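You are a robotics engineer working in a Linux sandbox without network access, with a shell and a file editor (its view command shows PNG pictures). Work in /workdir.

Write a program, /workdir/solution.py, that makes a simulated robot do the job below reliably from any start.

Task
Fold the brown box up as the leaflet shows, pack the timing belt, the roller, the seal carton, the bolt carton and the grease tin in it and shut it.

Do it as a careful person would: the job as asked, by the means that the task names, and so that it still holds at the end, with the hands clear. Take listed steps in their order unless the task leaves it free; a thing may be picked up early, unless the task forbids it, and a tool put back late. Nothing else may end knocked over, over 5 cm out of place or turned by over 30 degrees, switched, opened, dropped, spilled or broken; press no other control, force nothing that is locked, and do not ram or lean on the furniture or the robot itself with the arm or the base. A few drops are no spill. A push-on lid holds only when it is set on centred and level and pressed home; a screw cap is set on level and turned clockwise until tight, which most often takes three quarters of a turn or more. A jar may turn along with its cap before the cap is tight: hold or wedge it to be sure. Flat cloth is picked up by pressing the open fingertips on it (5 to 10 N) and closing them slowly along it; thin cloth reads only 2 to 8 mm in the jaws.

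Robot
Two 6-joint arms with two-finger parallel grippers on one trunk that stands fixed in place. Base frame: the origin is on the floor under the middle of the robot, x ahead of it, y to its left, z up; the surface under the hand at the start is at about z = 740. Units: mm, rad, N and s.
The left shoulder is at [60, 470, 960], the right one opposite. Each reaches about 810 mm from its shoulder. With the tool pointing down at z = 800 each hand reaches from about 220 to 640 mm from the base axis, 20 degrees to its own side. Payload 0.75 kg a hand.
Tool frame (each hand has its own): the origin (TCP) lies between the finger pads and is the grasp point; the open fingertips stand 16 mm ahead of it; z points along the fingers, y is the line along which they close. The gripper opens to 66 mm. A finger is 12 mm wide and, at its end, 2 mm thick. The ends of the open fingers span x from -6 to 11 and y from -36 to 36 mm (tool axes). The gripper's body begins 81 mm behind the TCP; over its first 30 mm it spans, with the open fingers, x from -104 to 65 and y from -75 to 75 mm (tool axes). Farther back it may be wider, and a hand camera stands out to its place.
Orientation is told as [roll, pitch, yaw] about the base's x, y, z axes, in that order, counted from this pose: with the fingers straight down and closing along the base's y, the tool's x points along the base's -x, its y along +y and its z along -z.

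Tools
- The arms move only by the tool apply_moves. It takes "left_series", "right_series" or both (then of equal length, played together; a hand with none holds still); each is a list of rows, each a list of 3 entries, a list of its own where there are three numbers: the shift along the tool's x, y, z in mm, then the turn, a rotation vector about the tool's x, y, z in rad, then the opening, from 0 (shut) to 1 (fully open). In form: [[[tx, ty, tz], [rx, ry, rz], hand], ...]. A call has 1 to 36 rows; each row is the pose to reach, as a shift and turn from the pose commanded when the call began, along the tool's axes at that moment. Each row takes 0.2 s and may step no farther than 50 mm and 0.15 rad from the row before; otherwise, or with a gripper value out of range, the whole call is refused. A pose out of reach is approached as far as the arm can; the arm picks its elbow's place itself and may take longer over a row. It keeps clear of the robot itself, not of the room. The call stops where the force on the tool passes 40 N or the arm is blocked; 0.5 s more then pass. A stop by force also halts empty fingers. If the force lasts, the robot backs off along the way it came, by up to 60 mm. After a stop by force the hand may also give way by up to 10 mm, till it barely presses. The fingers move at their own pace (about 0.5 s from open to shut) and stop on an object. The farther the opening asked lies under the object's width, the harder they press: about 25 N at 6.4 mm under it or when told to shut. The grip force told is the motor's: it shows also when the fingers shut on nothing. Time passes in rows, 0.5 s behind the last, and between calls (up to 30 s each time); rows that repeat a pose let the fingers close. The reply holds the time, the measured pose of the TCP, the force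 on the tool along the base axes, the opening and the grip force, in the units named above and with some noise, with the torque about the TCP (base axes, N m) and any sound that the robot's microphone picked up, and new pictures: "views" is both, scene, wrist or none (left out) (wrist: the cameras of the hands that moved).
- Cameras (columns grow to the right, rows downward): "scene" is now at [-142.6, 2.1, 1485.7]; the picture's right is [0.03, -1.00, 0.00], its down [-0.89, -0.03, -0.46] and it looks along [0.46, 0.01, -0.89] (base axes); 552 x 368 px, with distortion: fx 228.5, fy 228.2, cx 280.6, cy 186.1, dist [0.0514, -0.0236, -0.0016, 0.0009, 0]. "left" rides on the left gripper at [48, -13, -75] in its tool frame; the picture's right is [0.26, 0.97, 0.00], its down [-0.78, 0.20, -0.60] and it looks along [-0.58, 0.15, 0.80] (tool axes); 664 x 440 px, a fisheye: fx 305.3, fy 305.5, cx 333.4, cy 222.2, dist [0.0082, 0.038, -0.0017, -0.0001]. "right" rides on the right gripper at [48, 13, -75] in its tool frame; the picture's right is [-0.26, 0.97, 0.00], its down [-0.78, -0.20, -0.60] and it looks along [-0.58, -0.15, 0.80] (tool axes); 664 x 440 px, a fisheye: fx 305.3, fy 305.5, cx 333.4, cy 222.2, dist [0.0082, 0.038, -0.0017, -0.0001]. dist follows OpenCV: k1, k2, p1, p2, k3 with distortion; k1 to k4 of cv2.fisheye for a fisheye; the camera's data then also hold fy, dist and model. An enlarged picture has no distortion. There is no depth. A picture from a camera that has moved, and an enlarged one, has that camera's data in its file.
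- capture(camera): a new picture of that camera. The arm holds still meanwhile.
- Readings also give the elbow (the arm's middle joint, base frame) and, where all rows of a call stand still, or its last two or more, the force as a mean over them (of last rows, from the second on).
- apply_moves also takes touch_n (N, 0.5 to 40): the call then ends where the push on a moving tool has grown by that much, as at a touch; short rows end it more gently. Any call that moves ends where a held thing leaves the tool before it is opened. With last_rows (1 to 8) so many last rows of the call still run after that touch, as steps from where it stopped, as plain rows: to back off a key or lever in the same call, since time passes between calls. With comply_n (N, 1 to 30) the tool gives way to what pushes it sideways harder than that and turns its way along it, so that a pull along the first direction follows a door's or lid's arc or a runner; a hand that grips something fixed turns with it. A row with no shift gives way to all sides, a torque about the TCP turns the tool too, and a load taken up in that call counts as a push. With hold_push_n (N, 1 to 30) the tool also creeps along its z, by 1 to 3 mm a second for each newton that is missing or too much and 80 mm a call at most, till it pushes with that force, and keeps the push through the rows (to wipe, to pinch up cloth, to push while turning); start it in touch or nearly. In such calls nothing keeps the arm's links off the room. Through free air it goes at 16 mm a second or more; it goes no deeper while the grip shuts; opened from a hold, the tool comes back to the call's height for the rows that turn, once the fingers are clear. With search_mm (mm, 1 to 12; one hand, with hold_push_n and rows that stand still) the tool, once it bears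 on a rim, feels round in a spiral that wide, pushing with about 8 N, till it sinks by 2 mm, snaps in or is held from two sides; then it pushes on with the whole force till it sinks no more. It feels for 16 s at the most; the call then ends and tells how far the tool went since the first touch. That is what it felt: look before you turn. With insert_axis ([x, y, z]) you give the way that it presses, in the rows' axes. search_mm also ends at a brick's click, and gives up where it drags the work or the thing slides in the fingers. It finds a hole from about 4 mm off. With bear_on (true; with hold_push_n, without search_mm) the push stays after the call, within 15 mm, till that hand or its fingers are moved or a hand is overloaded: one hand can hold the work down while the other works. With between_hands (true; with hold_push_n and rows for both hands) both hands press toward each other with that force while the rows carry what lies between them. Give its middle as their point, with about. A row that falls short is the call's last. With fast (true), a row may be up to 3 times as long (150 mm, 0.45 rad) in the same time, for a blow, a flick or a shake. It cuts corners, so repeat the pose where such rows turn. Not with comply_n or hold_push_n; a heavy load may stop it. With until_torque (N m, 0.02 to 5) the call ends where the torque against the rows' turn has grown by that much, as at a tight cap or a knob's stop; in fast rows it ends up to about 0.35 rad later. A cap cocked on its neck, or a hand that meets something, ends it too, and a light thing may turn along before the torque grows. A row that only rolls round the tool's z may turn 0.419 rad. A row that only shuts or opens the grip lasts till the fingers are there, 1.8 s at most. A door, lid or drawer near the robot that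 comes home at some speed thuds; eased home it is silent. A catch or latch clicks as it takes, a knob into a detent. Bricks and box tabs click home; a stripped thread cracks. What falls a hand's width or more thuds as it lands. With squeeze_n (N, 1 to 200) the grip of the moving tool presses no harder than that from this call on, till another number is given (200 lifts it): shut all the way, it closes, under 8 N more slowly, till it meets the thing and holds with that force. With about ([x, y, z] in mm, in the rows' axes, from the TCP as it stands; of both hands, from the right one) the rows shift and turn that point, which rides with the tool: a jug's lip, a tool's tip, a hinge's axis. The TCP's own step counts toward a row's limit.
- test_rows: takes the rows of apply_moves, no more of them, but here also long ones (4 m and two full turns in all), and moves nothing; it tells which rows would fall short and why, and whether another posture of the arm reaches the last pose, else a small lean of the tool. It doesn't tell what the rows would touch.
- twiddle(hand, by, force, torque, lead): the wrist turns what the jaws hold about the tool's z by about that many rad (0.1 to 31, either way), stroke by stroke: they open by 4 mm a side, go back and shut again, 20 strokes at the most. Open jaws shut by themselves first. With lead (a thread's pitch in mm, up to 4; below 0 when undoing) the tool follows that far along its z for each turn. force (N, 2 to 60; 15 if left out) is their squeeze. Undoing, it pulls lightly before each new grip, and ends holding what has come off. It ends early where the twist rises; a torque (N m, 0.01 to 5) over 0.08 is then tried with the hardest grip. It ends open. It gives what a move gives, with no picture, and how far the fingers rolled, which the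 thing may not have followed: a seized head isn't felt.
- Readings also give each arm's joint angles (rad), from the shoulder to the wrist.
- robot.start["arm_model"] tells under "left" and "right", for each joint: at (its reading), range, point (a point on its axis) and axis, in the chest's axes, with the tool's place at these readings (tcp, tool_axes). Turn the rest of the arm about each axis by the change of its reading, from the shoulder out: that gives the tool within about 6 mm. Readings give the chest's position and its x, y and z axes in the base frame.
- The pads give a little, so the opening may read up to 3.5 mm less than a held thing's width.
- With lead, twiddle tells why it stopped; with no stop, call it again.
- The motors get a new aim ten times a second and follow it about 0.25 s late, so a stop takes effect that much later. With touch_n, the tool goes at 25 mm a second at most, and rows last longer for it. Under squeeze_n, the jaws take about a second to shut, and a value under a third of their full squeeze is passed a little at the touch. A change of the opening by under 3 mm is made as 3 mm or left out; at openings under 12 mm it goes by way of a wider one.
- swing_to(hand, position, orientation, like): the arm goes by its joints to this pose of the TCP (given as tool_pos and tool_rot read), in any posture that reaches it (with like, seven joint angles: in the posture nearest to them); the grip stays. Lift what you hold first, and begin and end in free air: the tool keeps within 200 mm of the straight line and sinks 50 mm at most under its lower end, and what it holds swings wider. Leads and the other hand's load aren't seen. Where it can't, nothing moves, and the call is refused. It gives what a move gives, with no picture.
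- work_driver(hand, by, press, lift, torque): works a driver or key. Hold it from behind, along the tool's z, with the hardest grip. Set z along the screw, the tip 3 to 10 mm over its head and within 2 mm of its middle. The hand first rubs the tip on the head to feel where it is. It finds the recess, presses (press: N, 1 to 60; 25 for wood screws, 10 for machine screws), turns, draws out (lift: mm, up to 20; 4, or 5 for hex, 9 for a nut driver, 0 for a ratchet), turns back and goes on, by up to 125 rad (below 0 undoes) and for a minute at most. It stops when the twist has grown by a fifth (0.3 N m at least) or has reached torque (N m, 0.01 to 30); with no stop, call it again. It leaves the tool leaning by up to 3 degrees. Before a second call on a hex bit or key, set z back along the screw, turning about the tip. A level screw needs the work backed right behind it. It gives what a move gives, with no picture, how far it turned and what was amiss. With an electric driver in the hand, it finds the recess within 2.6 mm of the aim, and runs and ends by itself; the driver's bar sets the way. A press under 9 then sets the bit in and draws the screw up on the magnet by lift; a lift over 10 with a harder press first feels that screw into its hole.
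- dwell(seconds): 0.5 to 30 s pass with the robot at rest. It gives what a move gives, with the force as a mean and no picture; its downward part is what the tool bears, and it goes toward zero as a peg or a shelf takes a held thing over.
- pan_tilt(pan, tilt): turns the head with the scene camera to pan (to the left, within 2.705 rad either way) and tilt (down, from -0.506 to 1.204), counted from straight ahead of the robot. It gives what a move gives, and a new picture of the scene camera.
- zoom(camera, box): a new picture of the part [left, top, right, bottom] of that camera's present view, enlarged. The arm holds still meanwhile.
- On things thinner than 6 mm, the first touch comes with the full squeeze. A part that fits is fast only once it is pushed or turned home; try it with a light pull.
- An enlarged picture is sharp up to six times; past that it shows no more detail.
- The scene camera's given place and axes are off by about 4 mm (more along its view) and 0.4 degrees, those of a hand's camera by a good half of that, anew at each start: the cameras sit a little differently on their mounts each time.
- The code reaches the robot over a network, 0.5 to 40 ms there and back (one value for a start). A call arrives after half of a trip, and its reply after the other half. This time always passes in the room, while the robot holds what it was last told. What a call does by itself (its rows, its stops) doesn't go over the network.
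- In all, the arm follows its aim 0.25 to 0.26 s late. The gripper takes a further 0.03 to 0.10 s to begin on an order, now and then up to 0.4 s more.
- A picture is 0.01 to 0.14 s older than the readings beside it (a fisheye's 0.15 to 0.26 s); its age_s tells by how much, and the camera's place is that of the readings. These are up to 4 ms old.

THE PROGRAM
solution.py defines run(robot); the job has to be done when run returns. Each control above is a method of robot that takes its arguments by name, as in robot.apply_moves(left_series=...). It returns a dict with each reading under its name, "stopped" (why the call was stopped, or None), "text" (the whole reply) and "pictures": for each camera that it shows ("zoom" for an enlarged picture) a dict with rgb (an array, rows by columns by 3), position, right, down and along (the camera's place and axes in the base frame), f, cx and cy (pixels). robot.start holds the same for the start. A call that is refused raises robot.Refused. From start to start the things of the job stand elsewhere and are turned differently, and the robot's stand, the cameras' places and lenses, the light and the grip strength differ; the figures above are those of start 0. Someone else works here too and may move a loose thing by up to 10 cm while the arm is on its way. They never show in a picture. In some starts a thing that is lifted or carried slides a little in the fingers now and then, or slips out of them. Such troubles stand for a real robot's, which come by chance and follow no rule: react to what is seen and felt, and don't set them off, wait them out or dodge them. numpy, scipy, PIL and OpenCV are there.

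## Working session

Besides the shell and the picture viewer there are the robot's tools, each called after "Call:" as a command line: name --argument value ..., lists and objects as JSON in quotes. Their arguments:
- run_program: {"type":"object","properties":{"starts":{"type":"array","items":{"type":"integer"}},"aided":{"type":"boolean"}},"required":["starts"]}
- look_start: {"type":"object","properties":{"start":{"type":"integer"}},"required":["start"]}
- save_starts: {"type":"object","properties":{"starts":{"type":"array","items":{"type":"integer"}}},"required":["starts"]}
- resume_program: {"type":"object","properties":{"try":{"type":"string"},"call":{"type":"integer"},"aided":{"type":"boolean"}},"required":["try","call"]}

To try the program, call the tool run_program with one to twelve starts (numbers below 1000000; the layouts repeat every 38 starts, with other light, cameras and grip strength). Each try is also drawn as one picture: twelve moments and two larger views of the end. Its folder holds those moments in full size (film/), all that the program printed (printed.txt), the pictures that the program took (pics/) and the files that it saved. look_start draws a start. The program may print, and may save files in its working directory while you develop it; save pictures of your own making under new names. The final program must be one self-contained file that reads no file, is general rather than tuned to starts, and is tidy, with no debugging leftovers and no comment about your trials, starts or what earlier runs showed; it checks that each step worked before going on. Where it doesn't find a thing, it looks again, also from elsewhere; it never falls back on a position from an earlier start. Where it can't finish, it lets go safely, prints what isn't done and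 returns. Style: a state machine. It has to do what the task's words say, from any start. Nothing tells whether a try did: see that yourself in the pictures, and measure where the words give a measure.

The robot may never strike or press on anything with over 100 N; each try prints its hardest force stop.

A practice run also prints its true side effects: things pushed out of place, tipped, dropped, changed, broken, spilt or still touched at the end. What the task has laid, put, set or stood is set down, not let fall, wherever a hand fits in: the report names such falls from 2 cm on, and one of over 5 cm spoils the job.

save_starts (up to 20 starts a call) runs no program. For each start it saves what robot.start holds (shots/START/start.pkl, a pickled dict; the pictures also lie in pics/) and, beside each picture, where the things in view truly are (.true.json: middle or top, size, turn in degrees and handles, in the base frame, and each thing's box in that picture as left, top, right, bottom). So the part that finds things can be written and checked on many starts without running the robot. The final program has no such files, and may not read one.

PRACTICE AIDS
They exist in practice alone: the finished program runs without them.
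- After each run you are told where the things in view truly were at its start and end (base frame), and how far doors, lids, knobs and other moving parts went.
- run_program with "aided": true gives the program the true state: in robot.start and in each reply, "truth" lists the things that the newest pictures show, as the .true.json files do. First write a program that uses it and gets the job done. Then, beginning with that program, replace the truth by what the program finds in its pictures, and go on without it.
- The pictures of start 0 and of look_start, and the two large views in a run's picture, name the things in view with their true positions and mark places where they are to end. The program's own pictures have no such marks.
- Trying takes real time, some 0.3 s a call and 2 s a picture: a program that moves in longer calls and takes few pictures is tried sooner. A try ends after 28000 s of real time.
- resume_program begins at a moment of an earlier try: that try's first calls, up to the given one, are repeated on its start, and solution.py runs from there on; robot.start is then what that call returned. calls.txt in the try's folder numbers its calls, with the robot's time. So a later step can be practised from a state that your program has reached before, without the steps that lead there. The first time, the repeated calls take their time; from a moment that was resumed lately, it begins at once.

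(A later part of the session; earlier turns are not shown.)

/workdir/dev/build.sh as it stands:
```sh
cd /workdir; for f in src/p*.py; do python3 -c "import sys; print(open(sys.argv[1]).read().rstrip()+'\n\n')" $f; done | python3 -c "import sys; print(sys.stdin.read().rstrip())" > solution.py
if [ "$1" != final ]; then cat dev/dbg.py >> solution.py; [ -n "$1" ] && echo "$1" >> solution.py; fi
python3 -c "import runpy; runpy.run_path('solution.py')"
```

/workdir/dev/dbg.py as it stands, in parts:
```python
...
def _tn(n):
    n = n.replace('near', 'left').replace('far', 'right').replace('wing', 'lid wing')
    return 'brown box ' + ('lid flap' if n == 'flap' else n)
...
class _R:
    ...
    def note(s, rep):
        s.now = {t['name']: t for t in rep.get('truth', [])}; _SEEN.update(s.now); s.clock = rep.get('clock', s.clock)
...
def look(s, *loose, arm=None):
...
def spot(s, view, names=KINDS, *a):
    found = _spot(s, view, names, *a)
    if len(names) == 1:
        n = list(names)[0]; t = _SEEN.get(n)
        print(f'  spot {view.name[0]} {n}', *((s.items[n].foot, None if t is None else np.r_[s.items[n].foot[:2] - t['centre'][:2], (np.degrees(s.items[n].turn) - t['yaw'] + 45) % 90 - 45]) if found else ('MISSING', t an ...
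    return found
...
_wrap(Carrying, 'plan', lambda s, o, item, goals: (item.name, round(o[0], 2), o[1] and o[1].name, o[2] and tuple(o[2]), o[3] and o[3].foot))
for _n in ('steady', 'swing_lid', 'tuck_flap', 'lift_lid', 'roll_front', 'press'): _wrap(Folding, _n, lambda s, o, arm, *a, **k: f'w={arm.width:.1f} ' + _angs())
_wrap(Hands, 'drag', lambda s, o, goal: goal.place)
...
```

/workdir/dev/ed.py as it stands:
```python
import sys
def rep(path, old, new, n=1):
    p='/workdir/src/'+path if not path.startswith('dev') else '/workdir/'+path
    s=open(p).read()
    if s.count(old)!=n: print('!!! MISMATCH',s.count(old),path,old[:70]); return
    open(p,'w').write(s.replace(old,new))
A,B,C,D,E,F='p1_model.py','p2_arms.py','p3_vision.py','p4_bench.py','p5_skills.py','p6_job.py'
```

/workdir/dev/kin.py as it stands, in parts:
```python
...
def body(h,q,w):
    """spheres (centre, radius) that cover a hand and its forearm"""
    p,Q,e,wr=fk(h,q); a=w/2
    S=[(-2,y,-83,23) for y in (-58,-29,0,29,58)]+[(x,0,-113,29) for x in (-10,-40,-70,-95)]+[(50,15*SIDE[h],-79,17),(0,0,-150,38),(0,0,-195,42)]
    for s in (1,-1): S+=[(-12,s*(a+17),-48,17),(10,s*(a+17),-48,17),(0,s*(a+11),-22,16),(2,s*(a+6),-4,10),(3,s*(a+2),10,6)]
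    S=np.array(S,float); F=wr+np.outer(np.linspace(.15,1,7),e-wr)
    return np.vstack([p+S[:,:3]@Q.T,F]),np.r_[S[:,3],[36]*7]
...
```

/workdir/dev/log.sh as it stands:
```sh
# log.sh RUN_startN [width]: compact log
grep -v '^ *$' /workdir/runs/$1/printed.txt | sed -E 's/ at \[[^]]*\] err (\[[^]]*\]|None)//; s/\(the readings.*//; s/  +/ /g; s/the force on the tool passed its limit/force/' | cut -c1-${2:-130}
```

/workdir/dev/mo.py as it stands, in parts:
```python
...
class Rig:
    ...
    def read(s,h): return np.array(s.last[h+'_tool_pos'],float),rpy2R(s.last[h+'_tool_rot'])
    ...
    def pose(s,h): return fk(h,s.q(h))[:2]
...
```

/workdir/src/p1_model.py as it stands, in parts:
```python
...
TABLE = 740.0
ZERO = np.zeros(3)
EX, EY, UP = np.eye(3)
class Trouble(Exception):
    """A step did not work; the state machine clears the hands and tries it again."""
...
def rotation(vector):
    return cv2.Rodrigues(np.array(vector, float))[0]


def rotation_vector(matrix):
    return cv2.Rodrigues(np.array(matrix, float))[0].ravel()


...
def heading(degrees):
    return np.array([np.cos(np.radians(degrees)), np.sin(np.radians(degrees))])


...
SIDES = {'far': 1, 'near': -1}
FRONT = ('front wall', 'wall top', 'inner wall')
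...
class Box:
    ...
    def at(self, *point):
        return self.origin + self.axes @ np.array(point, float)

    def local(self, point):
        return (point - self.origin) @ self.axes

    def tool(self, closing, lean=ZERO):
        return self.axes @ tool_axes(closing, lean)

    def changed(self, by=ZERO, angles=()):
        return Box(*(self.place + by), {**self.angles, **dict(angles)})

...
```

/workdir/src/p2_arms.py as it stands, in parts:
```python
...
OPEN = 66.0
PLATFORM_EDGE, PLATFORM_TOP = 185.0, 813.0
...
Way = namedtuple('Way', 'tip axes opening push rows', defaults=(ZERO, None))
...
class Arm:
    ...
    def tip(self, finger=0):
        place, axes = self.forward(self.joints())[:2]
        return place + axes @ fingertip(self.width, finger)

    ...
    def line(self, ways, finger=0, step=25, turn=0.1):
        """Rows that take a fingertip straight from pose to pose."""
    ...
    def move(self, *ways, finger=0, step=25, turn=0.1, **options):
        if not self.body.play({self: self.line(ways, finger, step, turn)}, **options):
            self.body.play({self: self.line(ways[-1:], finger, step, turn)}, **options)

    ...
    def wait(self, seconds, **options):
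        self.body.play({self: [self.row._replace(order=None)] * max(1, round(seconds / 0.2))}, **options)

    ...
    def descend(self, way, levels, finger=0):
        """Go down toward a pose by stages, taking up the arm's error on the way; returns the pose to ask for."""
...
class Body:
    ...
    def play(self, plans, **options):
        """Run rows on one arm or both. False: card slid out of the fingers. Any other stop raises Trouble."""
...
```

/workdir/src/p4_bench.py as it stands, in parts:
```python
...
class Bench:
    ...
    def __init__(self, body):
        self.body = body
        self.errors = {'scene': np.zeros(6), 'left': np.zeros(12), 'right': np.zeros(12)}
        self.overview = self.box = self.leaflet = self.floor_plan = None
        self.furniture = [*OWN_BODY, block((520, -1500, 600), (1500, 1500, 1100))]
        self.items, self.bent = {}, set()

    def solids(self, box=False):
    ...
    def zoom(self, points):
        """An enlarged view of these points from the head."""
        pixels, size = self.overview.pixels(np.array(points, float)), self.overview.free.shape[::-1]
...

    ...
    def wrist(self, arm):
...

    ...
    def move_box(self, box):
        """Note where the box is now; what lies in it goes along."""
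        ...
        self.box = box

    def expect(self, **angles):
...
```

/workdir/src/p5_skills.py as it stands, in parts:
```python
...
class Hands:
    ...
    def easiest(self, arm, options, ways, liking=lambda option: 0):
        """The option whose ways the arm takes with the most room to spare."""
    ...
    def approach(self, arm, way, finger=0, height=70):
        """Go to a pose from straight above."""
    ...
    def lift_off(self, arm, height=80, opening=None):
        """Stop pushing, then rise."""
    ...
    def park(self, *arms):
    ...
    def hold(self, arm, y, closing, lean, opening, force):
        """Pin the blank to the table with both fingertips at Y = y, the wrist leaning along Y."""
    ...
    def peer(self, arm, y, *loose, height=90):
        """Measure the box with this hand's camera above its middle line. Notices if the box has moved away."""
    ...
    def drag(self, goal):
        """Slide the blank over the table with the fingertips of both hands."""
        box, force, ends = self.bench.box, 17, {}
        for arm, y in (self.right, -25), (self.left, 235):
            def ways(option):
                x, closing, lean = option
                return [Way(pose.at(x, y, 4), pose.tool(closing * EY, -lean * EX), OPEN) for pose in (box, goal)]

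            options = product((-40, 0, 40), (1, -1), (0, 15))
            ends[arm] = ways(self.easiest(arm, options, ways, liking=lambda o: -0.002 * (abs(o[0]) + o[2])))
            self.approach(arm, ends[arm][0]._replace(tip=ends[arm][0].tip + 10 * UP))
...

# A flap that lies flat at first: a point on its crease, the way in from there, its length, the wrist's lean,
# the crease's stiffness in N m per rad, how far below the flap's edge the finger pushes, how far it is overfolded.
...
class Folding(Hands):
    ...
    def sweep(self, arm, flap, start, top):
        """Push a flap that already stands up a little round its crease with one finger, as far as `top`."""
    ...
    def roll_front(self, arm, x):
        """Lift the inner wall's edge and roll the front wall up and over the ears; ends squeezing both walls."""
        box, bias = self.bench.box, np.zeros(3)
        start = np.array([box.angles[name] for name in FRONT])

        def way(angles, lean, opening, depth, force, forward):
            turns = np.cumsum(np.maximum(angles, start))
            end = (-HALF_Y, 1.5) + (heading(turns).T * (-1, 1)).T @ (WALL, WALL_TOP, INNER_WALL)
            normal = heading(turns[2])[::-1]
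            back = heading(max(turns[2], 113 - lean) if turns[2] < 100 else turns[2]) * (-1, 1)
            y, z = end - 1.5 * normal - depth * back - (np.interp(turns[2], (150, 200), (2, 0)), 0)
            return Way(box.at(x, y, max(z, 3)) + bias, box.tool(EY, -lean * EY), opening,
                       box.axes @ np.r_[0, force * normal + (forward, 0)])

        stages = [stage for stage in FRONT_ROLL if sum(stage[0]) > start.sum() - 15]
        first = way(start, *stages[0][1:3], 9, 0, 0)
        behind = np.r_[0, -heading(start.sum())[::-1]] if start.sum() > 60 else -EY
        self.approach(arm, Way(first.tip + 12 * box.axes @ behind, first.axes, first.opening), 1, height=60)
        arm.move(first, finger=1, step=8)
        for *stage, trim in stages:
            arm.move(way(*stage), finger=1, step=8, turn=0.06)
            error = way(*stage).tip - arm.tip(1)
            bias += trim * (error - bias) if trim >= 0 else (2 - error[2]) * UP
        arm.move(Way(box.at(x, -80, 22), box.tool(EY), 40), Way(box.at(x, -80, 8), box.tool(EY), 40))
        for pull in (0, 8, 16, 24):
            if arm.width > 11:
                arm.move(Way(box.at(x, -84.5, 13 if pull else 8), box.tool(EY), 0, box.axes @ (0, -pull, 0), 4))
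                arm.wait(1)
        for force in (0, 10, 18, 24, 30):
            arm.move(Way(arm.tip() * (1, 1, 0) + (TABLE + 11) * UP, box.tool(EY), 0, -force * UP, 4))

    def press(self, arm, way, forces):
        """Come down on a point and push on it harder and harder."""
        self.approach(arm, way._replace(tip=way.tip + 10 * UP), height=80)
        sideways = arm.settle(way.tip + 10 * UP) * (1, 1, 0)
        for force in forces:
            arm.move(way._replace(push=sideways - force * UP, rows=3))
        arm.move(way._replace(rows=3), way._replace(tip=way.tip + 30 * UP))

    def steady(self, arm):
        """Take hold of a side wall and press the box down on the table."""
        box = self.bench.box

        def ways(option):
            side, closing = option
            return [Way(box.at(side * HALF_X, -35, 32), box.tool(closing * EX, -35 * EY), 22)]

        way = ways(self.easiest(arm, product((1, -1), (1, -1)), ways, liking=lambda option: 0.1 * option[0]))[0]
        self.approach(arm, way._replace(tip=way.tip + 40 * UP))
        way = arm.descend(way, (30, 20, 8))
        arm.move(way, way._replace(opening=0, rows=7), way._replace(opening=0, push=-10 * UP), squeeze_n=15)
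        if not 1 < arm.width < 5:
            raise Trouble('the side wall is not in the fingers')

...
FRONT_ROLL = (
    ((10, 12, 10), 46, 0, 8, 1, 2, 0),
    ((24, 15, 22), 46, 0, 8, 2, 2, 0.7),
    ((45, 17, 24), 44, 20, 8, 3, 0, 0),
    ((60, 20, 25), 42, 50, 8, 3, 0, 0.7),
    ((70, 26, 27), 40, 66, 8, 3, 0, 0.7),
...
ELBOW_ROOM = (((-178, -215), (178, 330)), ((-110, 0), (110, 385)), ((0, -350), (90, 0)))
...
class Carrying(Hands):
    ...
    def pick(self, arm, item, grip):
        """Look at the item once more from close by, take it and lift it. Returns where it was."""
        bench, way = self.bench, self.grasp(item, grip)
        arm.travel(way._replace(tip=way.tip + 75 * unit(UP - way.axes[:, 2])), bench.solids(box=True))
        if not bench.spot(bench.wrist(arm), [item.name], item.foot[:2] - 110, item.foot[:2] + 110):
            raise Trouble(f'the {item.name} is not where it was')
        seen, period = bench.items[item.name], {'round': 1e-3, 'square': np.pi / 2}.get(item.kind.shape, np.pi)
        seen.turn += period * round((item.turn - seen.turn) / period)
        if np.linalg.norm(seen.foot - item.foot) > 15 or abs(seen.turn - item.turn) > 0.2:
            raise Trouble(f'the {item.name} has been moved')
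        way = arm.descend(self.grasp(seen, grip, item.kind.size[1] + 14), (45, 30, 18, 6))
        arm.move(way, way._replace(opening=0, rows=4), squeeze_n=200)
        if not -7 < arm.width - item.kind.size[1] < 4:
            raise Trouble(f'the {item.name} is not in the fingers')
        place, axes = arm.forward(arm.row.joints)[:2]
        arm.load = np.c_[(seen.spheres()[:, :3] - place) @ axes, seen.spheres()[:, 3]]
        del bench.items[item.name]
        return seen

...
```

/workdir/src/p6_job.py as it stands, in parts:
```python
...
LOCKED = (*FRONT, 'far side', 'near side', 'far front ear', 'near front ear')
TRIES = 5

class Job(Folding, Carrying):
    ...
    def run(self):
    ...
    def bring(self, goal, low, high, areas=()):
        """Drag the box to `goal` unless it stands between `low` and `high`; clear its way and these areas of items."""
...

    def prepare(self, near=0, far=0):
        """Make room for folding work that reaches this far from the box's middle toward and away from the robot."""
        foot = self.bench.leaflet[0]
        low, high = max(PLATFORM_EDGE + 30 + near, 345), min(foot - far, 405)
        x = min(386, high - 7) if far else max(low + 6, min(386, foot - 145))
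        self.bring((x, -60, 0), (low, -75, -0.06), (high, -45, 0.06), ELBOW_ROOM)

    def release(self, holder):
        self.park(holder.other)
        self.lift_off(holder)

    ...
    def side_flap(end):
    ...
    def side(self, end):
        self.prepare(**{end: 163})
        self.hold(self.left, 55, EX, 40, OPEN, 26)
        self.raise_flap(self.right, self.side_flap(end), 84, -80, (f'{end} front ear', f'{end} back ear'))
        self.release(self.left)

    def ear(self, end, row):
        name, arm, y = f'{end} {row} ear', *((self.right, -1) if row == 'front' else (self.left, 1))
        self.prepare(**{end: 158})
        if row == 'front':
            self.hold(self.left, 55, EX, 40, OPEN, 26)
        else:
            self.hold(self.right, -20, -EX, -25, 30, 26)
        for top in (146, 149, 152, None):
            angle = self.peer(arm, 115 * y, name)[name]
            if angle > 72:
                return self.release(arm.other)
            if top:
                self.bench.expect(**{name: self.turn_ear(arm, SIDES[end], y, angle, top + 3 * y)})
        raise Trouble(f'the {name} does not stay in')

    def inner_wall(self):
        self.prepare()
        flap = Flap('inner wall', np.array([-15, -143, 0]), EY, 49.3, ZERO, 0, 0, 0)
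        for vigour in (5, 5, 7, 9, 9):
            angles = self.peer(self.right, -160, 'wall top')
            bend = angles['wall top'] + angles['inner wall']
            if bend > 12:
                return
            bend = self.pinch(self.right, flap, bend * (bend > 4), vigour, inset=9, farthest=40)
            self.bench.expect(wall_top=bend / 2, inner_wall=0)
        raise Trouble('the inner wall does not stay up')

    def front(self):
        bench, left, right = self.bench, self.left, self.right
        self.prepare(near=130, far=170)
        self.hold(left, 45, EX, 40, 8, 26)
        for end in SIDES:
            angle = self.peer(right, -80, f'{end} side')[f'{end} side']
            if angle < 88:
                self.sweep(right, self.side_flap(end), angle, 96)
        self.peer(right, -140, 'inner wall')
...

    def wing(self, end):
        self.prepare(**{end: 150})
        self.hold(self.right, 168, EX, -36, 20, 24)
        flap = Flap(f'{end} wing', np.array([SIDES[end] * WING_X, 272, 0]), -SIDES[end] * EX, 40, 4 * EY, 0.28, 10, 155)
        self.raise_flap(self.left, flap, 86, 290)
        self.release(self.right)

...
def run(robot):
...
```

```bash
cd /workdir; python3 - <<'EOF'
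exec(open('/workdir/dev/ed.py').read())
s=open('src/'+E).read()
# drag
a=s.index("        box, force, ends = self.bench.box, 17, {}"); b=s.index("# A flap that lies flat at first")
s=s[:a]+'''        box, press, ends, bias = self.bench.box, -17 * UP, {}, {}
        beyond = box.changed((goal.place - box.place) * (1.1, 1.1, 1.25))
        for arm, y in (self.right, -25), (self.left, 235):
            def ways(option):
                x, closing, lean = option
                return [Way(pose.at(x, y, 4), pose.tool(closing * EY, -lean * EX), OPEN, press) for pose in (box, beyond)]

            options = product((-40, 0, 40), (1, -1), (0, 15))
            start, _ = ends[arm] = ways(self.easiest(arm, options, ways, liking=lambda o: -0.002 * (abs(o[0]) + o[2])))
            self.approach(arm, start._replace(tip=start.tip + 10 * UP, push=ZERO))
        self.body.play({arm: arm.line([start], step=5) for arm, (start, _) in ends.items()})
        if any(arm.tip()[2] > TABLE + 14 for arm in ends):
            raise Trouble('a hand came down on something')
        shift = {arm: end.tip - start.tip for arm, (start, end) in ends.items()}
        origin = {arm: arm.tip() for arm in ends}
        for share in (0.55, 0.85, 1, 1):
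            plans = {}
            for arm, (start, end) in ends.items():
                axes = rotation(share * rotation_vector(end.axes @ start.axes.T)) @ start.axes
                pull = 5.5 * shift[arm] / max(np.linalg.norm(shift[arm]), 8)
                way = Way(start.tip + share * shift[arm] + bias.get(arm, ZERO), axes, OPEN, press + pull)
                plans[arm] = way._replace(rows=2 + int(max(map(np.linalg.norm, shift.values())) * (1.1 - share) / 8))
            self.body.play({arm: arm.line([way]) for arm, way in plans.items()})
            for arm in ends:
                bias[arm] = bias.get(arm, ZERO) + (origin[arm] + share * shift[arm] - arm.tip()) * (0.7, 0.7, 0)
        self.body.play({arm: arm.line([Way(arm.tip(), arm.axes, OPEN, press, 2), Way(arm.tip(), arm.axes, OPEN, rows=3),
                                       Way(arm.tip() + 70 * UP, arm.axes, OPEN)]) for arm in ends})
        self.bench.move_box(goal.changed(angles=box.angles))


'''+s[b:]
# front roll
a=s.index("        stages = [stage for stage in FRONT_ROLL"); b=s.index("    def press(self, arm, way, forces)")
s=s[:a]+'''        stages = [stage for stage in FRONT_ROLL if sum(stage[0]) > start.sum() - 15]
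        first = way(start, *stages[0][1:3], 9, 0, 0)
        behind = np.r_[0, -heading(start.sum())[::-1]] if start.sum() > 60 else -EY
        self.approach(arm, Way(first.tip + 12 * box.axes @ behind, first.axes, first.opening), 1, height=60)
        arm.move(first, finger=1, step=8)
        for *stage, trim in stages:
            arm.move(way(*stage), finger=1, step=8, turn=0.06)
            error = way(*stage).tip - arm.tip(1)
            bias += trim * (error - bias) if trim >= 0 else (2 - error[2]) * UP

    def shove_front(self, arm, x):
        """Stand a front wall that has sprung back upright again: one finger pushes it, the other bears on the inner wall."""
        box = self.bench.box
        behind = Way(box.at(x, -140, 26), box.tool(EY, -30 * EY), OPEN)
        self.approach(arm, behind, -1)
        upright = behind._replace(tip=box.at(x, -96, 38), push=4 * box.axes[:, 1])
        arm.move(upright, upright._replace(axes=box.tool(EY), opening=42), finger=-1, step=6, turn=0.06)

    def squeeze_front(self, arm, x):
        """Close the fingers over both walls, then ease off, so that the tabs sink into the mouths of their slots."""
        box = self.bench.box
        arm.move(Way(box.at(x, -80, 22), box.tool(EY), 40), Way(box.at(x, -80, 8), box.tool(EY), 40))
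        for pull in (0, 8, 16, 24):
            if arm.width > 11:
                arm.move(Way(box.at(x, -84.5, 13 if pull else 8), box.tool(EY), 0, box.axes @ (0, -pull, 0), 4))
                arm.wait(1)
        if arm.width > 12:
            raise Trouble('the inner wall did not come down')
        down = Way(arm.tip() * (1, 1, 0) + (TABLE + 11) * UP, box.tool(EY), 0, -20 * UP)
        arm.move(down, down._replace(rows=6), squeeze_n=10)
        arm.move(down._replace(opening=20), down._replace(opening=36, rows=5), squeeze_n=200)
        self.lift_off(arm)

'''+s[b:]
open('src/'+E,'w').write(s)
rep(E,"""Lift the inner wall's edge and roll the front wall up and over the ears; ends squeezing both walls.""","""Lift the inner wall's edge and roll the front wall up and over the ears.""")
rep(E,'''        if not bench.spot(bench.wrist(arm), [item.name], item.foot[:2] - 110, item.foot[:2] + 110):
            raise Trouble(f'the {item.name} is not where it was')
        seen, period = bench.items[item.name], {'round': 1e-3, 'square': np.pi / 2}.get(item.kind.shape, np.pi)
        seen.turn += period * round((item.turn - seen.turn) / period)
        if np.linalg.norm(seen.foot - item.foot) > 15 or abs(seen.turn - item.turn) > 0.2:
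            raise Trouble(f'the {item.name} has been moved')
''','''        found = bench.spot(bench.wrist(arm), [item.name], item.foot[:2] - 110, item.foot[:2] + 110)
        seen, period = bench.items[item.name], {'round': 1e-3, 'square': np.pi / 2}.get(item.kind.shape, np.pi)
        seen.turn += period * round((item.turn - seen.turn) / period)
        if not found or np.linalg.norm(seen.foot - item.foot) > 15 or abs(seen.turn - item.turn) > 0.2:
            doubted, bench.doubted = bench.doubted, item.foot
            if np.linalg.norm(doubted - item.foot) > 6:
                raise Trouble(f'the {item.name} is not where it was')
            seen = item     # the head has seen it at this place twice
''')
rep(D,"        self.items, self.bent = {}, set()\n","        self.items, self.bent, self.doubted = {}, set(), ZERO\n")

s=open('src/'+F).read()
a=s.index("    def prepare(self"); b=s.index("    def release(")
s=s[:a]+'''    def prepare(self, near=0, far=142, turn=0):
        """Make room for folding work that reaches this far from the box's middle toward and away from the robot."""
        low, high = max(PLATFORM_EDGE + near, 345), min(self.bench.leaflet[0] - far, 412)
        low = min(low, high - 8)
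        spare = min(7, (high - low) / 2)
        self.bring((np.clip(402, low + spare, high - spare), -60, turn), (low, -75, turn - 0.05), (high, -45, turn + 0.05),
                   ELBOW_ROOM)

'''+s[b:]
a=s.index("    def front(self)"); b=s.index("    def wing(")
s=s[:a]+'''    def front_stands(self):
        stands = self.peer(self.right, -110, 'front wall')['front wall'] > 80
        if stands:
            self.bench.expect(**dict.fromkeys(LOCKED, 90))
        elif self.bench.box.angles['wall top'] > 80:
            self.bench.expect(wall_top=55, inner_wall=62)
        return stands

    def front(self):
        bench, right = self.bench, self.right
        self.prepare(far=170)
        self.hold(self.left, 45, EX, 40, 8, 26)
        if not self.front_stands():
            for end in SIDES:
                angle = self.peer(right, -80, f'{end} side')[f'{end} side']
                if angle < 88:
                    self.sweep(right, self.side_flap(end), angle, 96)
            angles = self.peer(right, -140, 'wall top', 'inner wall')
            self.body.clicks = 0
            (self.shove_front if sum(map(angles.get, FRONT)) > 130 else self.roll_front)(right, 45)
            bench.expect(**dict.fromkeys(LOCKED, 90))
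            self.squeeze_front(right, 45)
            if not self.front_stands():
                raise Trouble('the front wall sprang open')
        for x in (0, 30, -30):
            self.press_front(right, x)
            if self.body.clicks > 1:
                break
        if not (self.front_stands() and self.body.clicks):
            raise Trouble('the tabs did not click into their slots')
        bench.bent -= set(LOCKED)
        self.release(self.left)

'''+s[b:]
open('src/'+F,'w').write(s)
rep(F,'''        self.prepare(**{end: 163})
''','''        if end == 'far':
            self.prepare(far=163)
        elif self.bench.leaflet[0] > 548:
            self.prepare(near=211)
        else:
            self.prepare(near=207, far=128, turn=0.09)
''')
rep(F,"self.prepare(**{end: 158})","self.prepare(**{end: 158 if end == 'far' else 193})")
rep(F,"        self.prepare(**{end: 150})\n","        self.prepare(*((0, 150) if end == 'far' else (208, 115)))\n")
rep(F,"""        self.prepare()
        self.hold(self.right, 168""","""        self.prepare(far=115)
        self.hold(self.right, 168""")
rep(F,"TRIES = 5","TRIES = 7")
s=open('src/'+E).read()
a=s.index("    def press(self, arm, way, forces)"); b=s.index("    def steady(")
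s=s[:a]+'''    def press_front(self, arm, x):
        """Push the front wall's top down with both fingertips, harder and harder."""
        box = self.bench.box

        def ways(closing):
            return [Way(box.at(x, -87, 52), box.tool(closing * EX), OPEN)]

        way = ways(self.easiest(arm, (1, -1), ways))[0]
        self.approach(arm, way._replace(tip=way.tip + 35 * UP), height=80)
        aim = arm.descend(way, (25, 15, 8))
        for force in (4, 14, 24, 32):
            arm.move(aim._replace(push=-force * UP, rows=3))
        arm.move(aim._replace(rows=3), aim._replace(tip=aim.tip + 30 * UP))

'''+s[b:]
open('src/'+E,'w').write(s)
rep('dev/dbg.py',"'roll_front', 'press'","'roll_front', 'shove_front', 'squeeze_front', 'press_front'")
EOF
sh dev/build.sh "STOP_AT='raise the far wing'; FILM=1"
```

```text
(no output)
```

Call:
resume_program --try "090_start19" --call 382 --aided true

```text
start 19: the program ran to its end; ended at 854 s after 132 calls; force stops 0; side effects: none; picture: runs/097_start19/film.png
truly, at the start (base frame, mm): brown box middle [328.0, -68.0, 741.0], turned 25.0 degrees; timing belt middle [494.0, -430.0, 753.0], turned -20.0 degrees; brown box inside top [327.0, -67.0, 743.0], turned 25.0 degrees; roller middle [358.0, -466.0, 753.0], turned -18.0 degrees; seal carton middle [400.0, 382.0, 751.0], turned 116.0 degrees; bolt carton middle [617.0, 185.0, 752.0], turned -31.0 degrees; grease tin middle [496.0, 230.0, 752.0], turned 154.0 degrees; brown box front wall middle [377.0, -173.0, 741.0], turned to -0.0 degrees (shut 90.0, open 0.0); brown box right back ear middle [393.0, 89.0, 741.0], turned to 0.0 degrees (shut 90.0, open 0.0); brown box wall top middle [388.0, -198.0, 741.0], turned to -0.0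 degrees (shut 90.0, open 0.0); brown box inner wall middle [400.0, -222.0, 741.0], turned to -0.0 degrees (shut 90.0, open 0.0); brown box right lid wing middle [336.0, 189.0, 741.0], turned to 0.0 degrees (shut 90.0, open 0.0); brown box back wall middle [279.0, 37.0, 741.0], turned to -0.0 degrees (shut 90.0, open 0.0); brown box lid middle [232.0, 137.0, 741.0], turned to -0.0 degrees (shut 90.0, open 0.0); brown box right front ear middle [491.0, -122.0, 741.0], turned to -0.0 degrees (shut 90.0, open 0.0); brown box left front ear middle [264.0, -228.0, 741.0], turned to -0.0 degrees (shut 90.0, open 0.0)
truly, at the end (base frame, mm): brown box middle [393.0, -64.0, 741.0], turned 0.0 degrees; timing belt middle [499.0, -463.0, 753.0], turned 179.0 degrees; brown box inside top [393.0, -63.0, 743.0], turned 0.0 degrees; roller middle [358.0, -466.0, 753.0], turned -18.0 degrees; seal carton middle [400.0, 382.0, 751.0], turned 116.0 degrees; bolt carton middle [617.0, 185.0, 752.0], turned -31.0 degrees; grease tin middle [503.0, 385.0, 752.0], turned 155.0 degrees; brown box left back ear middle [319.0, 31.0, 765.0], turned to 76.2 degrees (shut 90.0, open 0.0); brown box right back ear middle [468.0, 24.0, 765.0], turned to 87.8 degrees (shut 90.0, open 0.0); brown box back wall middle [394.0, 51.0, 742.0], turned to 0.0 degrees (shut 90.0, open 0.0); brown box left side middle [292.0, -64.0, 766.0], turned to 90.4 degrees (shut 90.0, open 0.0); brown box right side middle [495.0, -65.0, 766.0], turned to 89.9 degrees (shut 90.0, open 0.0); brown box wall top middle [393.0, -153.0, 789.0], turned to 90.8 degrees (shut 90.0, open 0.0); brown box inner wall middle [393.0, -149.0, 766.0], turned to 88.3 degrees (shut 90.0, open 0.0); brown box front wall middle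 [393.0, -156.0, 766.0], turned to 89.4 degrees (shut 90.0, open 0.0); brown box right front ear middle [465.0, -153.0, 766.0], turned to 89.6 degrees (shut 90.0, open 0.0)
truly, parts that move: brown box front wall turns from 90 (shut) to 0 (open) degrees: -0 at the start, -0.1 to 90.6 on the way, 89.4 at the end; brown box right back ear turns from 90 (shut) to 0 (open) degrees: 0 at the start, 0 to 87.8 on the way, 87.8 at the end; brown box wall top turns from 90 (shut) to 0 (open) degrees: -0 at the start, -0 to 98.5 on the way, 90.8 at the end; brown box inner wall turns from 90 (shut) to 0 (open) degrees: -0 at the start, -0 to 109.4 on the way, 88.3 at the end; brown box right lid wing turns from 90 (shut) to 0 (open) degrees: 0 at the start, 0 to 0.6 on the way, 0.6 at the end; brown box back wall turns from 90 (shut) to 0 (open) degrees: -0 at the start, -0 to 0.6 on the way, 0 at the end; brown box lid turns from 90 (shut) to 0 (open) degrees: -0 at the start, -0.2 to -0 on the way, -0.2 at the end; brown box right front ear turns from 90 (shut) to 0 (open) degrees: -0 at the start, -0 to 90.1 on the way, 89.6 at the end
```

```bash
cd /workdir; sh dev/log.sh 097_start19 150; grep -E "squeeze_front|press_front" runs/097_start19/moves.txt | sed -E 's/\| l  at [^|]*//; s/\. / /g; s/\.\]/]/g; s/ +/ /g; s/ [a-z_]+:[0-9]+ [a-z_]+:[0-9]+ \|/ |/; s/ fs=.*//' | cut -c1-170; sh dev/build.sh "STOP_AT='raise the far wing'; FILM=1; exec(open('/workdir/dev/x4.py').read())"; cat > dev/x4.py <<'EOF'
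def EXP(job):
    job.bench.expect(wall_top=55, inner_wall=62); job.run()
EOF
sh dev/build.sh "STOP_AT='raise the far wing'; FILM=1; exec(open('/workdir/dev/x4.py').read())"
```

```text
restored /workdir/runs/090_start19/st_737.1_400.pkl 737.1
== lock the front wall @call 384 t=738
 look0[387] s q=0.99 nbe=88/76
 drag[407] [391.7 -60. 0. ]
 look1[412] s q=0.99 nbe=88/76
 look2[425] r q=0.99 fw=-0/0 nbe=88/76
 look3[430] r q=0.99 fs=89/88 nbe=88/76
 look4[435] r q=0.99 ns=89/88 nbe=88/76
 look5[440] r q=0.99 wt=10/13 iw=5/1 nbe=88/76
 roll_front[468] w=17.9 fw=90 wt=98 iw=59 fs=90 ffe=90 fbe=88 ns=91 nbe=76
 squeeze_front[480] w=36.3 fw=90 wt=77 iw=102 fs=90 ffe=90 fbe=88 ns=90 nbe=76
 look6[485] r q=0.99 fw=91/90 wt=90/77 iw=90/102 nbe=88/76
 NOTE[495] heard: click, click press_front:1408 front:1898
 press_front[503] w=65.9 fw=89 wt=91 iw=88 ffe=90 fbe=88 ns=90 nfe=90 nbe=76
 look7[508] r q=0.99 fw=91/89 nbe=88/76
== raise the far wing @call 514 t=854
Not done: raise the far wing, raise the near wing, raise the flap, slide the box between the hands, pack the timing belt, pack the roller, pack the se
final fw=89 wt=91 iw=88 fs=90 fbe=88 ns=90 nfe=90 nbe=76
470 | r* at [ 441 -141 8] err [0.9 3.4 4.3] push [0 0 0] F [-2 -0 4] w 40.2/40 g 1 # fw=88 wt=96 iw=47
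472 | r* at [ 441 -145 8] err [2.2 0.9 2.1] push [0 0 0] F [-0 -2 -2] w 19.9/0 g 25 # fw=89 wt=84 iw=81
474 wait:511 | r* at [ 441 -145 8] err [ 3.2 -4.1 2.6] push [0 0 0] F [ 1 -0 3] w 8.2/0 g 22 # fw=90 wt=71 iw=109
476 | r* at [ 444 -149 11] err [ 0 -0.3 -0.3] push [ 0 0 -20] F [4 4 8] w 8.2/0 g 22 # fw=90 wt=71 iw=109
478 | r* at [ 444 -149 11] err [ -5.2 -10.1 -7.2] push [ 0 0 -20] F [-4 -5 11] w 35.5/36 g 0 # fw=90 wt=76 iw=102
480 lift_off:1119 | r* at [ 439 -159 80] err [ 0.6 0.3 -1.3] push [0 0 0] F [ 1 -1 -3] w 36.3/36 g 0 # fw=90 wt=77 iw=102
487 travel:508 | r* at [ 397 -149 87] err [2 1.2 1.5] push [0 0 0] F [-4 -3 0] w 65.9/66 g 0 # fw=90 wt=78 iw=101 ffe=90 fbe=88 ns=90 nfe=90 nbe=76
489 descend:528 | r* at [ 397 -149 77] err [2.3 0.5 2.4] push [0 0 0] F [0 1 2] w 65.9/66 g 0 # fw=90 wt=78 iw=101 ffe=90 fbe=88 ns=90 nfe=90 nbe=76
491 descend:528 | r* at [ 396 -149 65] err [ 1.9 -0 2.5] push [0 0 0] F [1 0 2] w 65.9/66 g 0 # fw=90 wt=78 iw=101 ffe=90 fbe=88 ns=90 nfe=90 nbe=76
493 descend:528 | r* at [ 396 -149 58] err [2.4 0.2 1.9] push [0 0 0] F [ 0 -0 2] w 65.9/66 g 0 # fw=90 wt=78 iw=101 ffe=90 fbe=88 ns=90 nfe=90 nbe=76
495 | r* at [ 395 -149 50] err [1.7 0.5 2.4] push [ 0 0 -4] F [-1 0 10] w 65.9/66 g 0 # fw=90 wt=81 iw=98 ffe=90 fbe=88 ns=90 nfe=90 nbe=76
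497 | r* at [ 395 -149 50] err [1.6 0.3 1.7] push [ 0 0 -14] F [ 2 0 16] w 65.9/66 g 0 # fw=90 wt=87 iw=92 ffe=90 fbe=88 ns=90 nfe=90 nbe=76
499 | r* at [ 395 -149 50] err [1.8 0.4 1.4] push [ 0 0 -24] F [ 2 1 27] w 65.9/66 g 0 # fw=90 wt=90 iw=89 ffe=90 fbe=88 ns=90 nfe=90 nbe=76
501 | r* at [ 395 -149 50] err [1.9 0.3 1.3] push [ 0 0 -32] F [ 2 2 35] w 65.9/66 g 0 # fw=90 wt=91 iw=88 ffe=90 fbe=88 ns=90 nfe=90 nbe=76
503 | r* at [ 395 -149 80] err [ 1.1 0.2 -1 ] push [0 0 0] F [ 0 0 -2] w 65.9/66 g 0 # fw=89 wt=91 iw=88 ffe=90 fbe=88 ns=90 nfe=90 nbe=76Traceback (most recent call last):
  File "<string>", line 1, in <module>
    import runpy; runpy.run_path('solution.py')
                  ~~~~~~~~~~~~~~^^^^^^^^^^^^^^^
  File "<frozen runpy>", line 294, in run_path
  File "<frozen runpy>", line 98, in _run_module_code
  File "<frozen runpy>", line 88, in _run_code
  File "solution.py", line 2106, in <module>
    STOP_AT='raise the far wing'; FILM=1; exec(open('/workdir/dev/x4.py').read())
                                               ~~~~^^^^^^^^^^^^^^^^^^^^^^
FileNotFoundError: [Errno 2] No such file or directory: '/workdir/dev/x4.py'
```

Call:
resume_program --try "090_start19" --call 465 --aided true

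```text
start 19: the program ran to its end; ended at 1228 s after 381 calls; force stops 2, the hardest at 42 N; side effects: none; picture: runs/098_start19/film.png
truly, at the start (base frame, mm): brown box middle [328.0, -68.0, 741.0], turned 25.0 degrees; timing belt middle [494.0, -430.0, 753.0], turned -20.0 degrees; brown box inside top [327.0, -67.0, 743.0], turned 25.0 degrees; roller middle [358.0, -466.0, 753.0], turned -18.0 degrees; seal carton middle [400.0, 382.0, 751.0], turned 116.0 degrees; bolt carton middle [617.0, 185.0, 752.0], turned -31.0 degrees; grease tin middle [496.0, 230.0, 752.0], turned 154.0 degrees; brown box front wall middle [377.0, -173.0, 741.0], turned to -0.0 degrees (shut 90.0, open 0.0); brown box right back ear middle [393.0, 89.0, 741.0], turned to 0.0 degrees (shut 90.0, open 0.0); brown box wall top middle [388.0, -198.0, 741.0], turned to -0.0 degrees (shut 90.0, open 0.0); brown box inner wall middle [400.0, -222.0, 741.0], turned to -0.0 degrees (shut 90.0, open 0.0); brown box right lid wing middle [336.0, 189.0, 741.0], turned to 0.0 degrees (shut 90.0, open 0.0); brown box back wall middle [279.0, 37.0, 741.0], turned to -0.0 degrees (shut 90.0, open 0.0); brown box lid middle [232.0, 137.0, 741.0], turned to -0.0 degrees (shut 90.0, open 0.0); brown box right front ear middle [491.0, -122.0, 741.0], turned to -0.0 degrees (shut 90.0, open 0.0); brown box left front ear middle [264.0, -228.0, 741.0], turned to -0.0 degrees (shut 90.0, open 0.0)
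truly, at the end (base frame, mm): brown box middle [393.0, -71.0, 741.0], turned -1.0 degrees; timing belt middle [499.0, -463.0, 753.0], turned 179.0 degrees; brown box inside top [393.0, -69.0, 743.0], turned -1.0 degrees; roller middle [358.0, -466.0, 753.0], turned -18.0 degrees; seal carton middle [400.0, 382.0, 751.0], turned 116.0 degrees; bolt carton middle [617.0, 185.0, 752.0], turned -31.0 degrees; grease tin middle [503.0, 385.0, 752.0], turned 155.0 degrees; brown box right back ear middle [469.0, 17.0, 766.0], turned to 87.3 degrees (shut 90.0, open 0.0); brown box left back ear middle [319.0, 25.0, 766.0], turned to 76.3 degrees (shut 90.0, open 0.0); brown box back wall middle [394.0, 45.0, 742.0], turned to 0.1 degrees (shut 90.0, open 0.0); brown box left side middle [291.0, -69.0, 766.0], turned to 89.3 degrees (shut 90.0, open 0.0); brown box right side middle [494.0, -72.0, 766.0], turned to 89.8 degrees (shut 90.0, open 0.0); brown box wall top middle [391.0, -160.0, 790.0], turned to 90.4 degrees (shut 90.0, open 0.0); brown box inner wall middle [391.0, -156.0, 766.0], turned to 88.8 degrees (shut 90.0, open 0.0); brown box front wall middle [391.0, -163.0, 766.0], turned to 89.4 degrees (shut 90.0, open 0.0); brown box right front ear middle [464.0, -160.0, 766.0], turned to 89.6 degrees (shut 90.0, open 0.0)
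truly, parts that move: brown box front wall turns from 90 (shut) to 0 (open) degrees: -0 at the start, -0.1 to 90.5 on the way, 89.4 at the end; brown box right back ear turns from 90 (shut) to 0 (open) degrees: 0 at the start, 0 to 87.8 on the way, 87.3 at the end; brown box wall top turns from 90 (shut) to 0 (open) degrees: -0 at the start, -0 to 98.4 on the way, 90.4 at the end; brown box inner wall turns from 90 (shut) to 0 (open) degrees: -0 at the start, -0 to 110.2 on the way, 88.8 at the end; brown box right lid wing turns from 90 (shut) to 0 (open) degrees: 0 at the start, 0 to 0.6 on the way, 0.6 at the end; brown box back wall turns from 90 (shut) to 0 (open) degrees: -0 at the start, -0 to 0.3 on the way, 0.1 at the end; brown box lid turns from 90 (shut) to 0 (open) degrees: -0 at the start, -0.2 to -0 on the way, -0.1 at the end; brown box right front ear turns from 90 (shut) to 0 (open) degrees: -0 at the start, -0 to 94.1 on the way, 89.6 at the end
```

```bash
cd /workdir; sh dev/log.sh 098_start19 150; cat > dev/g.sh <<'EOF'
# g.sh RUN pattern [drop-tail regex]: matching moves
grep -E "$2" /workdir/runs/$1/moves.txt | sed -E "s/\| [lr]  at [^|#]*//; s/\. / /g; s/\.\]/]/g; s/ +/ /g; s/ [a-z_]+:[0-9]+ [a-z_]+:[0-9]+ \|/ |/; s/${3:-xxx}//" | cut -c1-180
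EOF
sh dev/g.sh 098_start19 "shove_front|squeeze_front" " fs=.*"
```

```text
restored /workdir/runs/090_start19/st_895.2_275.pkl 895.2
== lock the front wall @call 467 t=896
 look0[468] s q=0.99 nbe=88/76
 drag[488] [391.7 -60. 0. ]
 look1[493] s q=0.99 nbe=88/76
 look2[506] r q=0.99 fw=41/41 nbe=88/76
 look3[511] r q=0.99 fs=91/90 nbe=88/76
 look4[516] r q=1.00 ns=90/89 nbe=88/76
 look5[521] r q=0.99 wt=58/54 iw=60/64 nbe=88/76
 shove_front[527] w=42.1 fw=90 wt=54 iw=63 fs=90 ffe=90 fbe=87 ns=88 nbe=76
 squeeze_front[539] w=35.9 fw=90 wt=70 iw=108 fs=90 ffe=90 fbe=87 ns=89 nbe=76
 look6[544] r q=0.99 fw=91/90 wt=90/70 iw=90/108 nbe=88/76
 press_front[562] w=65.5 fw=90 wt=70 iw=108 ffe=90 fbe=87 ns=89 nfe=90 nbe=76
 press_front[580] w=65.5 fw=90 wt=70 iw=107 fs=90 ffe=90 fbe=87 ns=89 nbe=76
 NOTE[596] stopped in row 3 (right hand): force at 42 N press_front:1408 front:1898 EXP:2
Failed to lock the front wall: a move was stopped: stopped in row 3 (right hand): force at 42 N 
== lock the front wall @call 606 t=1019
 look7[607] s q=0.99 wt=90/70 iw=90/107 nbe=88/76
 look8[620] r q=0.99 fw=90/90 wt=90/70 iw=90/106 nbe=88/76
 press_front[638] w=65.5 fw=90 wt=70 iw=106 ffe=90 fbe=87 ns=89 nfe=90 nbe=76
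 press_front[656] w=65.5 fw=90 wt=70 iw=106 fs=90 ffe=90 fbe=87 ns=89 nbe=76
 NOTE[672] stopped in row 3 (right hand): force at 41 N press_front:1408 front:1898 EXP:2
Failed to lock the front wall: a move was stopped: stopped in row 3 (right hand): force at 41 N 
== lock the front wall @call 682 t=1086
 look9[683] s q=0.99 wt=90/70 iw=90/105 nbe=88/76
 look10[696] r q=0.99 fw=90/90 wt=90/70 iw=90/105 nbe=88/76
 press_front[714] w=65.5 fw=52 wt=50 iw=65 ffe=89 fbe=87 ns=90 nfe=87 nbe=76
 press_front[732] w=65.5 fw=52 wt=50 iw=65 fs=90 ffe=89 fbe=87 ns=90 nbe=76
 press_front[750] w=65.5 fw=50 wt=50 iw=65 fs=90 fbe=87 ns=90 nfe=87 nbe=76
 look11[755] r q=0.99 fw=50/50 wt=90/50 iw=90/65 nbe=88/76
Failed to lock the front wall: the tabs did not click into their slots.
== lock the front wall @call 765 t=1157
 look12[766] s q=0.99 nbe=88/76
 look13[779] r q=0.99 fw=51/50 nbe=88/76
 look14[784] r q=0.99 fs=91/90 nbe=88/76
 look15[789] r q=0.99 ns=90/90 nbe=88/76
 look16[794] r q=0.99 wt=54/50 iw=60/65 nbe=88/76
 shove_front[800] w=42.5 fw=90 wt=50 iw=65 fs=90 ffe=90 fbe=87 ns=89 nbe=76
 squeeze_front[812] w=36.3 fw=90 wt=75 iw=104 fs=90 ffe=90 fbe=87 ns=89 nbe=76
 look17[817] r q=0.99 fw=90/90 wt=90/75 iw=90/104 nbe=88/76
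 NOTE[827] heard: click, click press_front:1408 front:1898 EXP:2
 press_front[835] w=65.9 fw=89 wt=90 iw=89 ffe=90 fbe=87 ns=89 nfe=90 nbe=76
 look18[840] r q=0.99 fw=91/89 nbe=88/76
== raise the far wing @call 846 t=1228
Not done: raise the far wing, raise the near wing, raise the flap, slide the box between the hands, pack the timing belt, pack the roller, pack the se
final fw=89 wt=90 iw=89 fs=90 fbe=87 ns=89 nfe=90 nbe=76
523 travel:508 | r* at [ 437 -176 86] err [-0.5 1.4 0.9] push [0 0 0] F [1 1 2] w 65.5/66 g 0 # fw=41 wt=54 iw=64
525 approach:1114 | r* at [ 437 -176 43] err [0.2 1.6 2.2] push [0 0 0] F [-0 -1 1] w 65.5/66 g 0 # fw=41 wt=54 iw=64
527 shove_front:1380 front:1892 EXP:2 | r* at [ 437 -139 38] err [-0.7 3.2 1.8] push [0 4 0] F [-5 -6 2] w 42.1/42 g 2 # fw=90 wt=54 iw=63
529 squeeze_front:1385 front:1894 EXP:2 | r* at [ 437 -144 8] err [2.5 2.4 3.5] push [0 0 0] F [2 2 3] w 39.4/40 g 1 # fw=86 wt=67 iw=79
531 squeeze_front:1388 front:1894 EXP:2 | r* at [ 437 -149 8] err [ 4 -3.9 0.5] push [0 0 0] F [ 2 -1 -3] w 8.2/0 g 26 # fw=90 wt=71 iw=110
533 wait:511 | r* at [ 437 -149 8] err [ 3.9 -3.9 0.6] push [0 0 0] F [ 3 0 -6] w 8.2/0 g 25 # fw=90 wt=71 iw=110
535 squeeze_front:1393 front:1894 EXP:2 | r* at [ 441 -153 11] err [ 0.1 -0.2 -2.3] push [ 0 0 -20] F [1 1 4] w 8.6/0 g 11 # fw=90 wt=71 iw=109
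537 squeeze_front:1394 front:1894 EXP:2 | r* at [ 441 -153 11] err [-4.9 -4.4 -7.3] push [ 0 0 -20] F [-2 -1 2] w 35.9/36 g 0 # fw=90 wt=70 iw=108
539 lift_off:1119 | r* at [ 436 -157 80] err [ 1.8 0.4 -2.1] push [0 0 0] F [-0 0 -3] w 35.9/36 g 0 # fw=90 wt=70 iw=108
796 travel:508 | r* at [ 440 -179 86] err [0.1 0.2 1.3] push [0 0 0] F [1 0 1] w 65.5/66 g 0 # fw=50 wt=50 iw=65
798 approach:1114 | r* at [ 440 -179 42] err [-1.1 -0.4 1.5] push [0 0 0] F [2 0 2] w 65.5/66 g 0 # fw=50 wt=50 iw=65
800 shove_front:1380 front:1892 EXP:2 | r* at [ 440 -143 38] err [-1.8 3.3 1.1] push [0 4 0] F [-4 -7 1] w 42.5/42 g 1 # fw=90 wt=50 iw=65
802 squeeze_front:1385 front:1894 EXP:2 | r* at [ 440 -148 8] err [0.7 2.2 1.4] push [0 0 0] F [1 2 2] w 39.8/40 g 1 # fw=86 wt=66 iw=80
804 squeeze_front:1388 front:1894 EXP:2 | r* at [ 440 -152 8] err [ 2.6 -4.1 -1.7] push [0 0 0] F [ 3 2 -0] w 8.6/0 g 19 # fw=90 wt=70 iw=110
806 wait:511 | r* at [ 440 -152 8] err [ 2.6 -4.2 -1.7] push [0 0 0] F [ 4 2 -3] w 8.6/0 g 19 # fw=90 wt=70 iw=110
808 squeeze_front:1393 front:1894 EXP:2 | r* at [ 443 -156 11] err [-0.1 -0.4 -4.6] push [ 0 0 -20] F [8 7 5] w 8.6/0 g 19 # fw=90 wt=70 iw=110
810 squeeze_front:1394 front:1894 EXP:2 | r* at [ 443 -156 11] err [ -4.9 -11.5 -7.3] push [ 0 0 -20] F [-2 -5 11] w 35.1/36 g 0 # fw=90 wt=74 iw=104
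812 lift_off:1119 | r* at [ 438 -168 80] err [ 0.5 -0.2 -2.5] push [0 0 0] F [-0 0 -2] w 36.3/36 g 0 # fw=90 wt=75 iw=104
```

```bash
cd /workdir; cat > dev/x4.py <<'EOF'
def EXP(job):
    arm, bench, r = job.right, job.bench, job.body.robot
    bench.expect(wall_top=55, inner_wall=62); job.park(); bench.look()
    job.hold(job.left, 45, EX, 40, 8, 26); job.front_stands(); job.shove_front(arm, 45)
    box = bench.box; x = 45
    def show(tag):
        r.note(r.r.zoom(camera='scene', box=[130, 90, 400, 290])); a = [r.now[_tn(n)]['now'] for n in FRONT]
        print(f'{tag:10s}', a, round(sum(a), 1), 'w', arm.width, 'g', arm.squeeze, 'tip', box.local(arm.tip()).round(1))
    def W(y, z, o, push=(0, 0, 0), rows=None): return Way(box.at(x, y, z), box.tool(EY), o, box.axes @ push, rows)
    arm.move(W(-80, 22, 40), W(-80, 8, 40))
    arm.move(W(-84.5, 8, 0, rows=4)); arm.wait(1); show('first')
    for trial, (N, z0) in enumerate([(200, 22), (15, 22), (200, 22), (10, 22), (20, 26), (15, 26)]):
        arm.move(W(-88, 14, 0, (0, 0, 25), 4), squeeze_n=200); show('reset')
        arm.move(W(-88, 14, 0, rows=2), W(-88, 14, 16, rows=4)); show(' open')
        arm.move(W(-88, z0, 16, rows=4)); show(' up')
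        arm.move(W(-88, z0 - 3, 0, (0, 0, -6), 1), W(-88, 7, 0, (0, 0, -15), 8), squeeze_n=N); show(f' again {N}')
        arm.move(W(-88, 7, 0, (0, 0, -5), 2), W(-88, 7, 16, rows=4), squeeze_n=200); show(' open')
EOF
sh dev/build.sh "exec(open('/workdir/dev/x4.py').read())"
```

```text
(no output)
```

Call:
resume_program --try "090_start19" --call 465 --aided true

```text
start 19: the program ran to its end; ended at 978 s after 75 calls; force stops 0; side effects: kit box is still touched; picture: runs/099_start19/film.png
truly, at the start (base frame, mm): brown box middle [328.0, -68.0, 741.0], turned 25.0 degrees; timing belt middle [494.0, -430.0, 753.0], turned -20.0 degrees; brown box inside top [327.0, -67.0, 743.0], turned 25.0 degrees; roller middle [358.0, -466.0, 753.0], turned -18.0 degrees; seal carton middle [400.0, 382.0, 751.0], turned 116.0 degrees; bolt carton middle [617.0, 185.0, 752.0], turned -31.0 degrees; grease tin middle [496.0, 230.0, 752.0], turned 154.0 degrees; brown box front wall middle [377.0, -173.0, 741.0], turned to -0.0 degrees (shut 90.0, open 0.0); brown box right back ear middle [393.0, 89.0, 741.0], turned to 0.0 degrees (shut 90.0, open 0.0); brown box wall top middle [388.0, -198.0, 741.0], turned to -0.0 degrees (shut 90.0, open 0.0); brown box inner wall middle [400.0, -222.0, 741.0], turned to -0.0 degrees (shut 90.0, open 0.0); brown box right lid wing middle [336.0, 189.0, 741.0], turned to 0.0 degrees (shut 90.0, open 0.0); brown box back wall middle [279.0, 37.0, 741.0], turned to -0.0 degrees (shut 90.0, open 0.0); brown box lid middle [232.0, 137.0, 741.0], turned to -0.0 degrees (shut 90.0, open 0.0); brown box right front ear middle [491.0, -122.0, 741.0], turned to -0.0 degrees (shut 90.0, open 0.0); brown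 box left front ear middle [264.0, -228.0, 741.0], turned to -0.0 degrees (shut 90.0, open 0.0)
truly, at the end (base frame, mm): brown box middle [400.0, -56.0, 741.0], turned -2.0 degrees; timing belt middle [499.0, -463.0, 753.0], turned 179.0 degrees; brown box inside top [400.0, -55.0, 743.0], turned -2.0 degrees; roller middle [358.0, -466.0, 753.0], turned -18.0 degrees; seal carton middle [400.0, 382.0, 751.0], turned 116.0 degrees; bolt carton middle [617.0, 185.0, 752.0], turned -31.0 degrees; grease tin middle [503.0, 385.0, 752.0], turned 155.0 degrees; brown box right front ear middle [469.0, -147.0, 766.0], turned to 89.6 degrees (shut 90.0, open 0.0); brown box front wall middle [397.0, -148.0, 766.0], turned to 89.5 degrees (shut 90.0, open 0.0); brown box inner wall middle [397.0, -141.0, 767.0], turned to 98.9 degrees (shut 90.0, open 0.0); brown box wall top middle [397.0, -145.0, 790.0], turned to 80.1 degrees (shut 90.0, open 0.0); brown box back wall middle [404.0, 59.0, 742.0], turned to 0.2 degrees (shut 90.0, open 0.0); brown box left back ear middle [327.0, 41.0, 766.0], turned to 76.2 degrees (shut 90.0, open 0.0); brown box right back ear middle [477.0, 31.0, 765.0], turned to 87.4 degrees (shut 90.0, open 0.0); brown box right side middle [501.0, -59.0, 766.0], turned to 89.8 degrees (shut 90.0, open 0.0); brown box left side middle [298.0, -53.0, 766.0], turned to 89.2 degrees (shut 90.0, open 0.0)
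truly, parts that move: brown box front wall turns from 90 (shut) to 0 (open) degrees: -0 at the start, -0 to 90.5 on the way, 89.5 at the end; brown box right back ear turns from 90 (shut) to 0 (open) degrees: 0 at the start, 0 to 87.5 on the way, 87.4 at the end; brown box wall top turns from 90 (shut) to 0 (open) degrees: -0 at the start, -0 to 81.3 on the way, 80.1 at the end; brown box inner wall turns from 90 (shut) to 0 (open) degrees: -0 at the start, -0 to 109.9 on the way, 98.9 at the end; brown box right lid wing turns from 90 (shut) to 0 (open) degrees: 0 at the start, 0 to 0 on the way, 0 at the end; brown box back wall turns from 90 (shut) to 0 (open) degrees: -0 at the start, -0 to 1.8 on the way, 0.2 at the end; brown box lid turns from 90 (shut) to 0 (open) degrees: -0 at the start, -0 to -0 on the way, -0 at the end; brown box right front ear turns from 90 (shut) to 0 (open) degrees: -0 at the start, -0 to 90 on the way, 89.6 at the end
```

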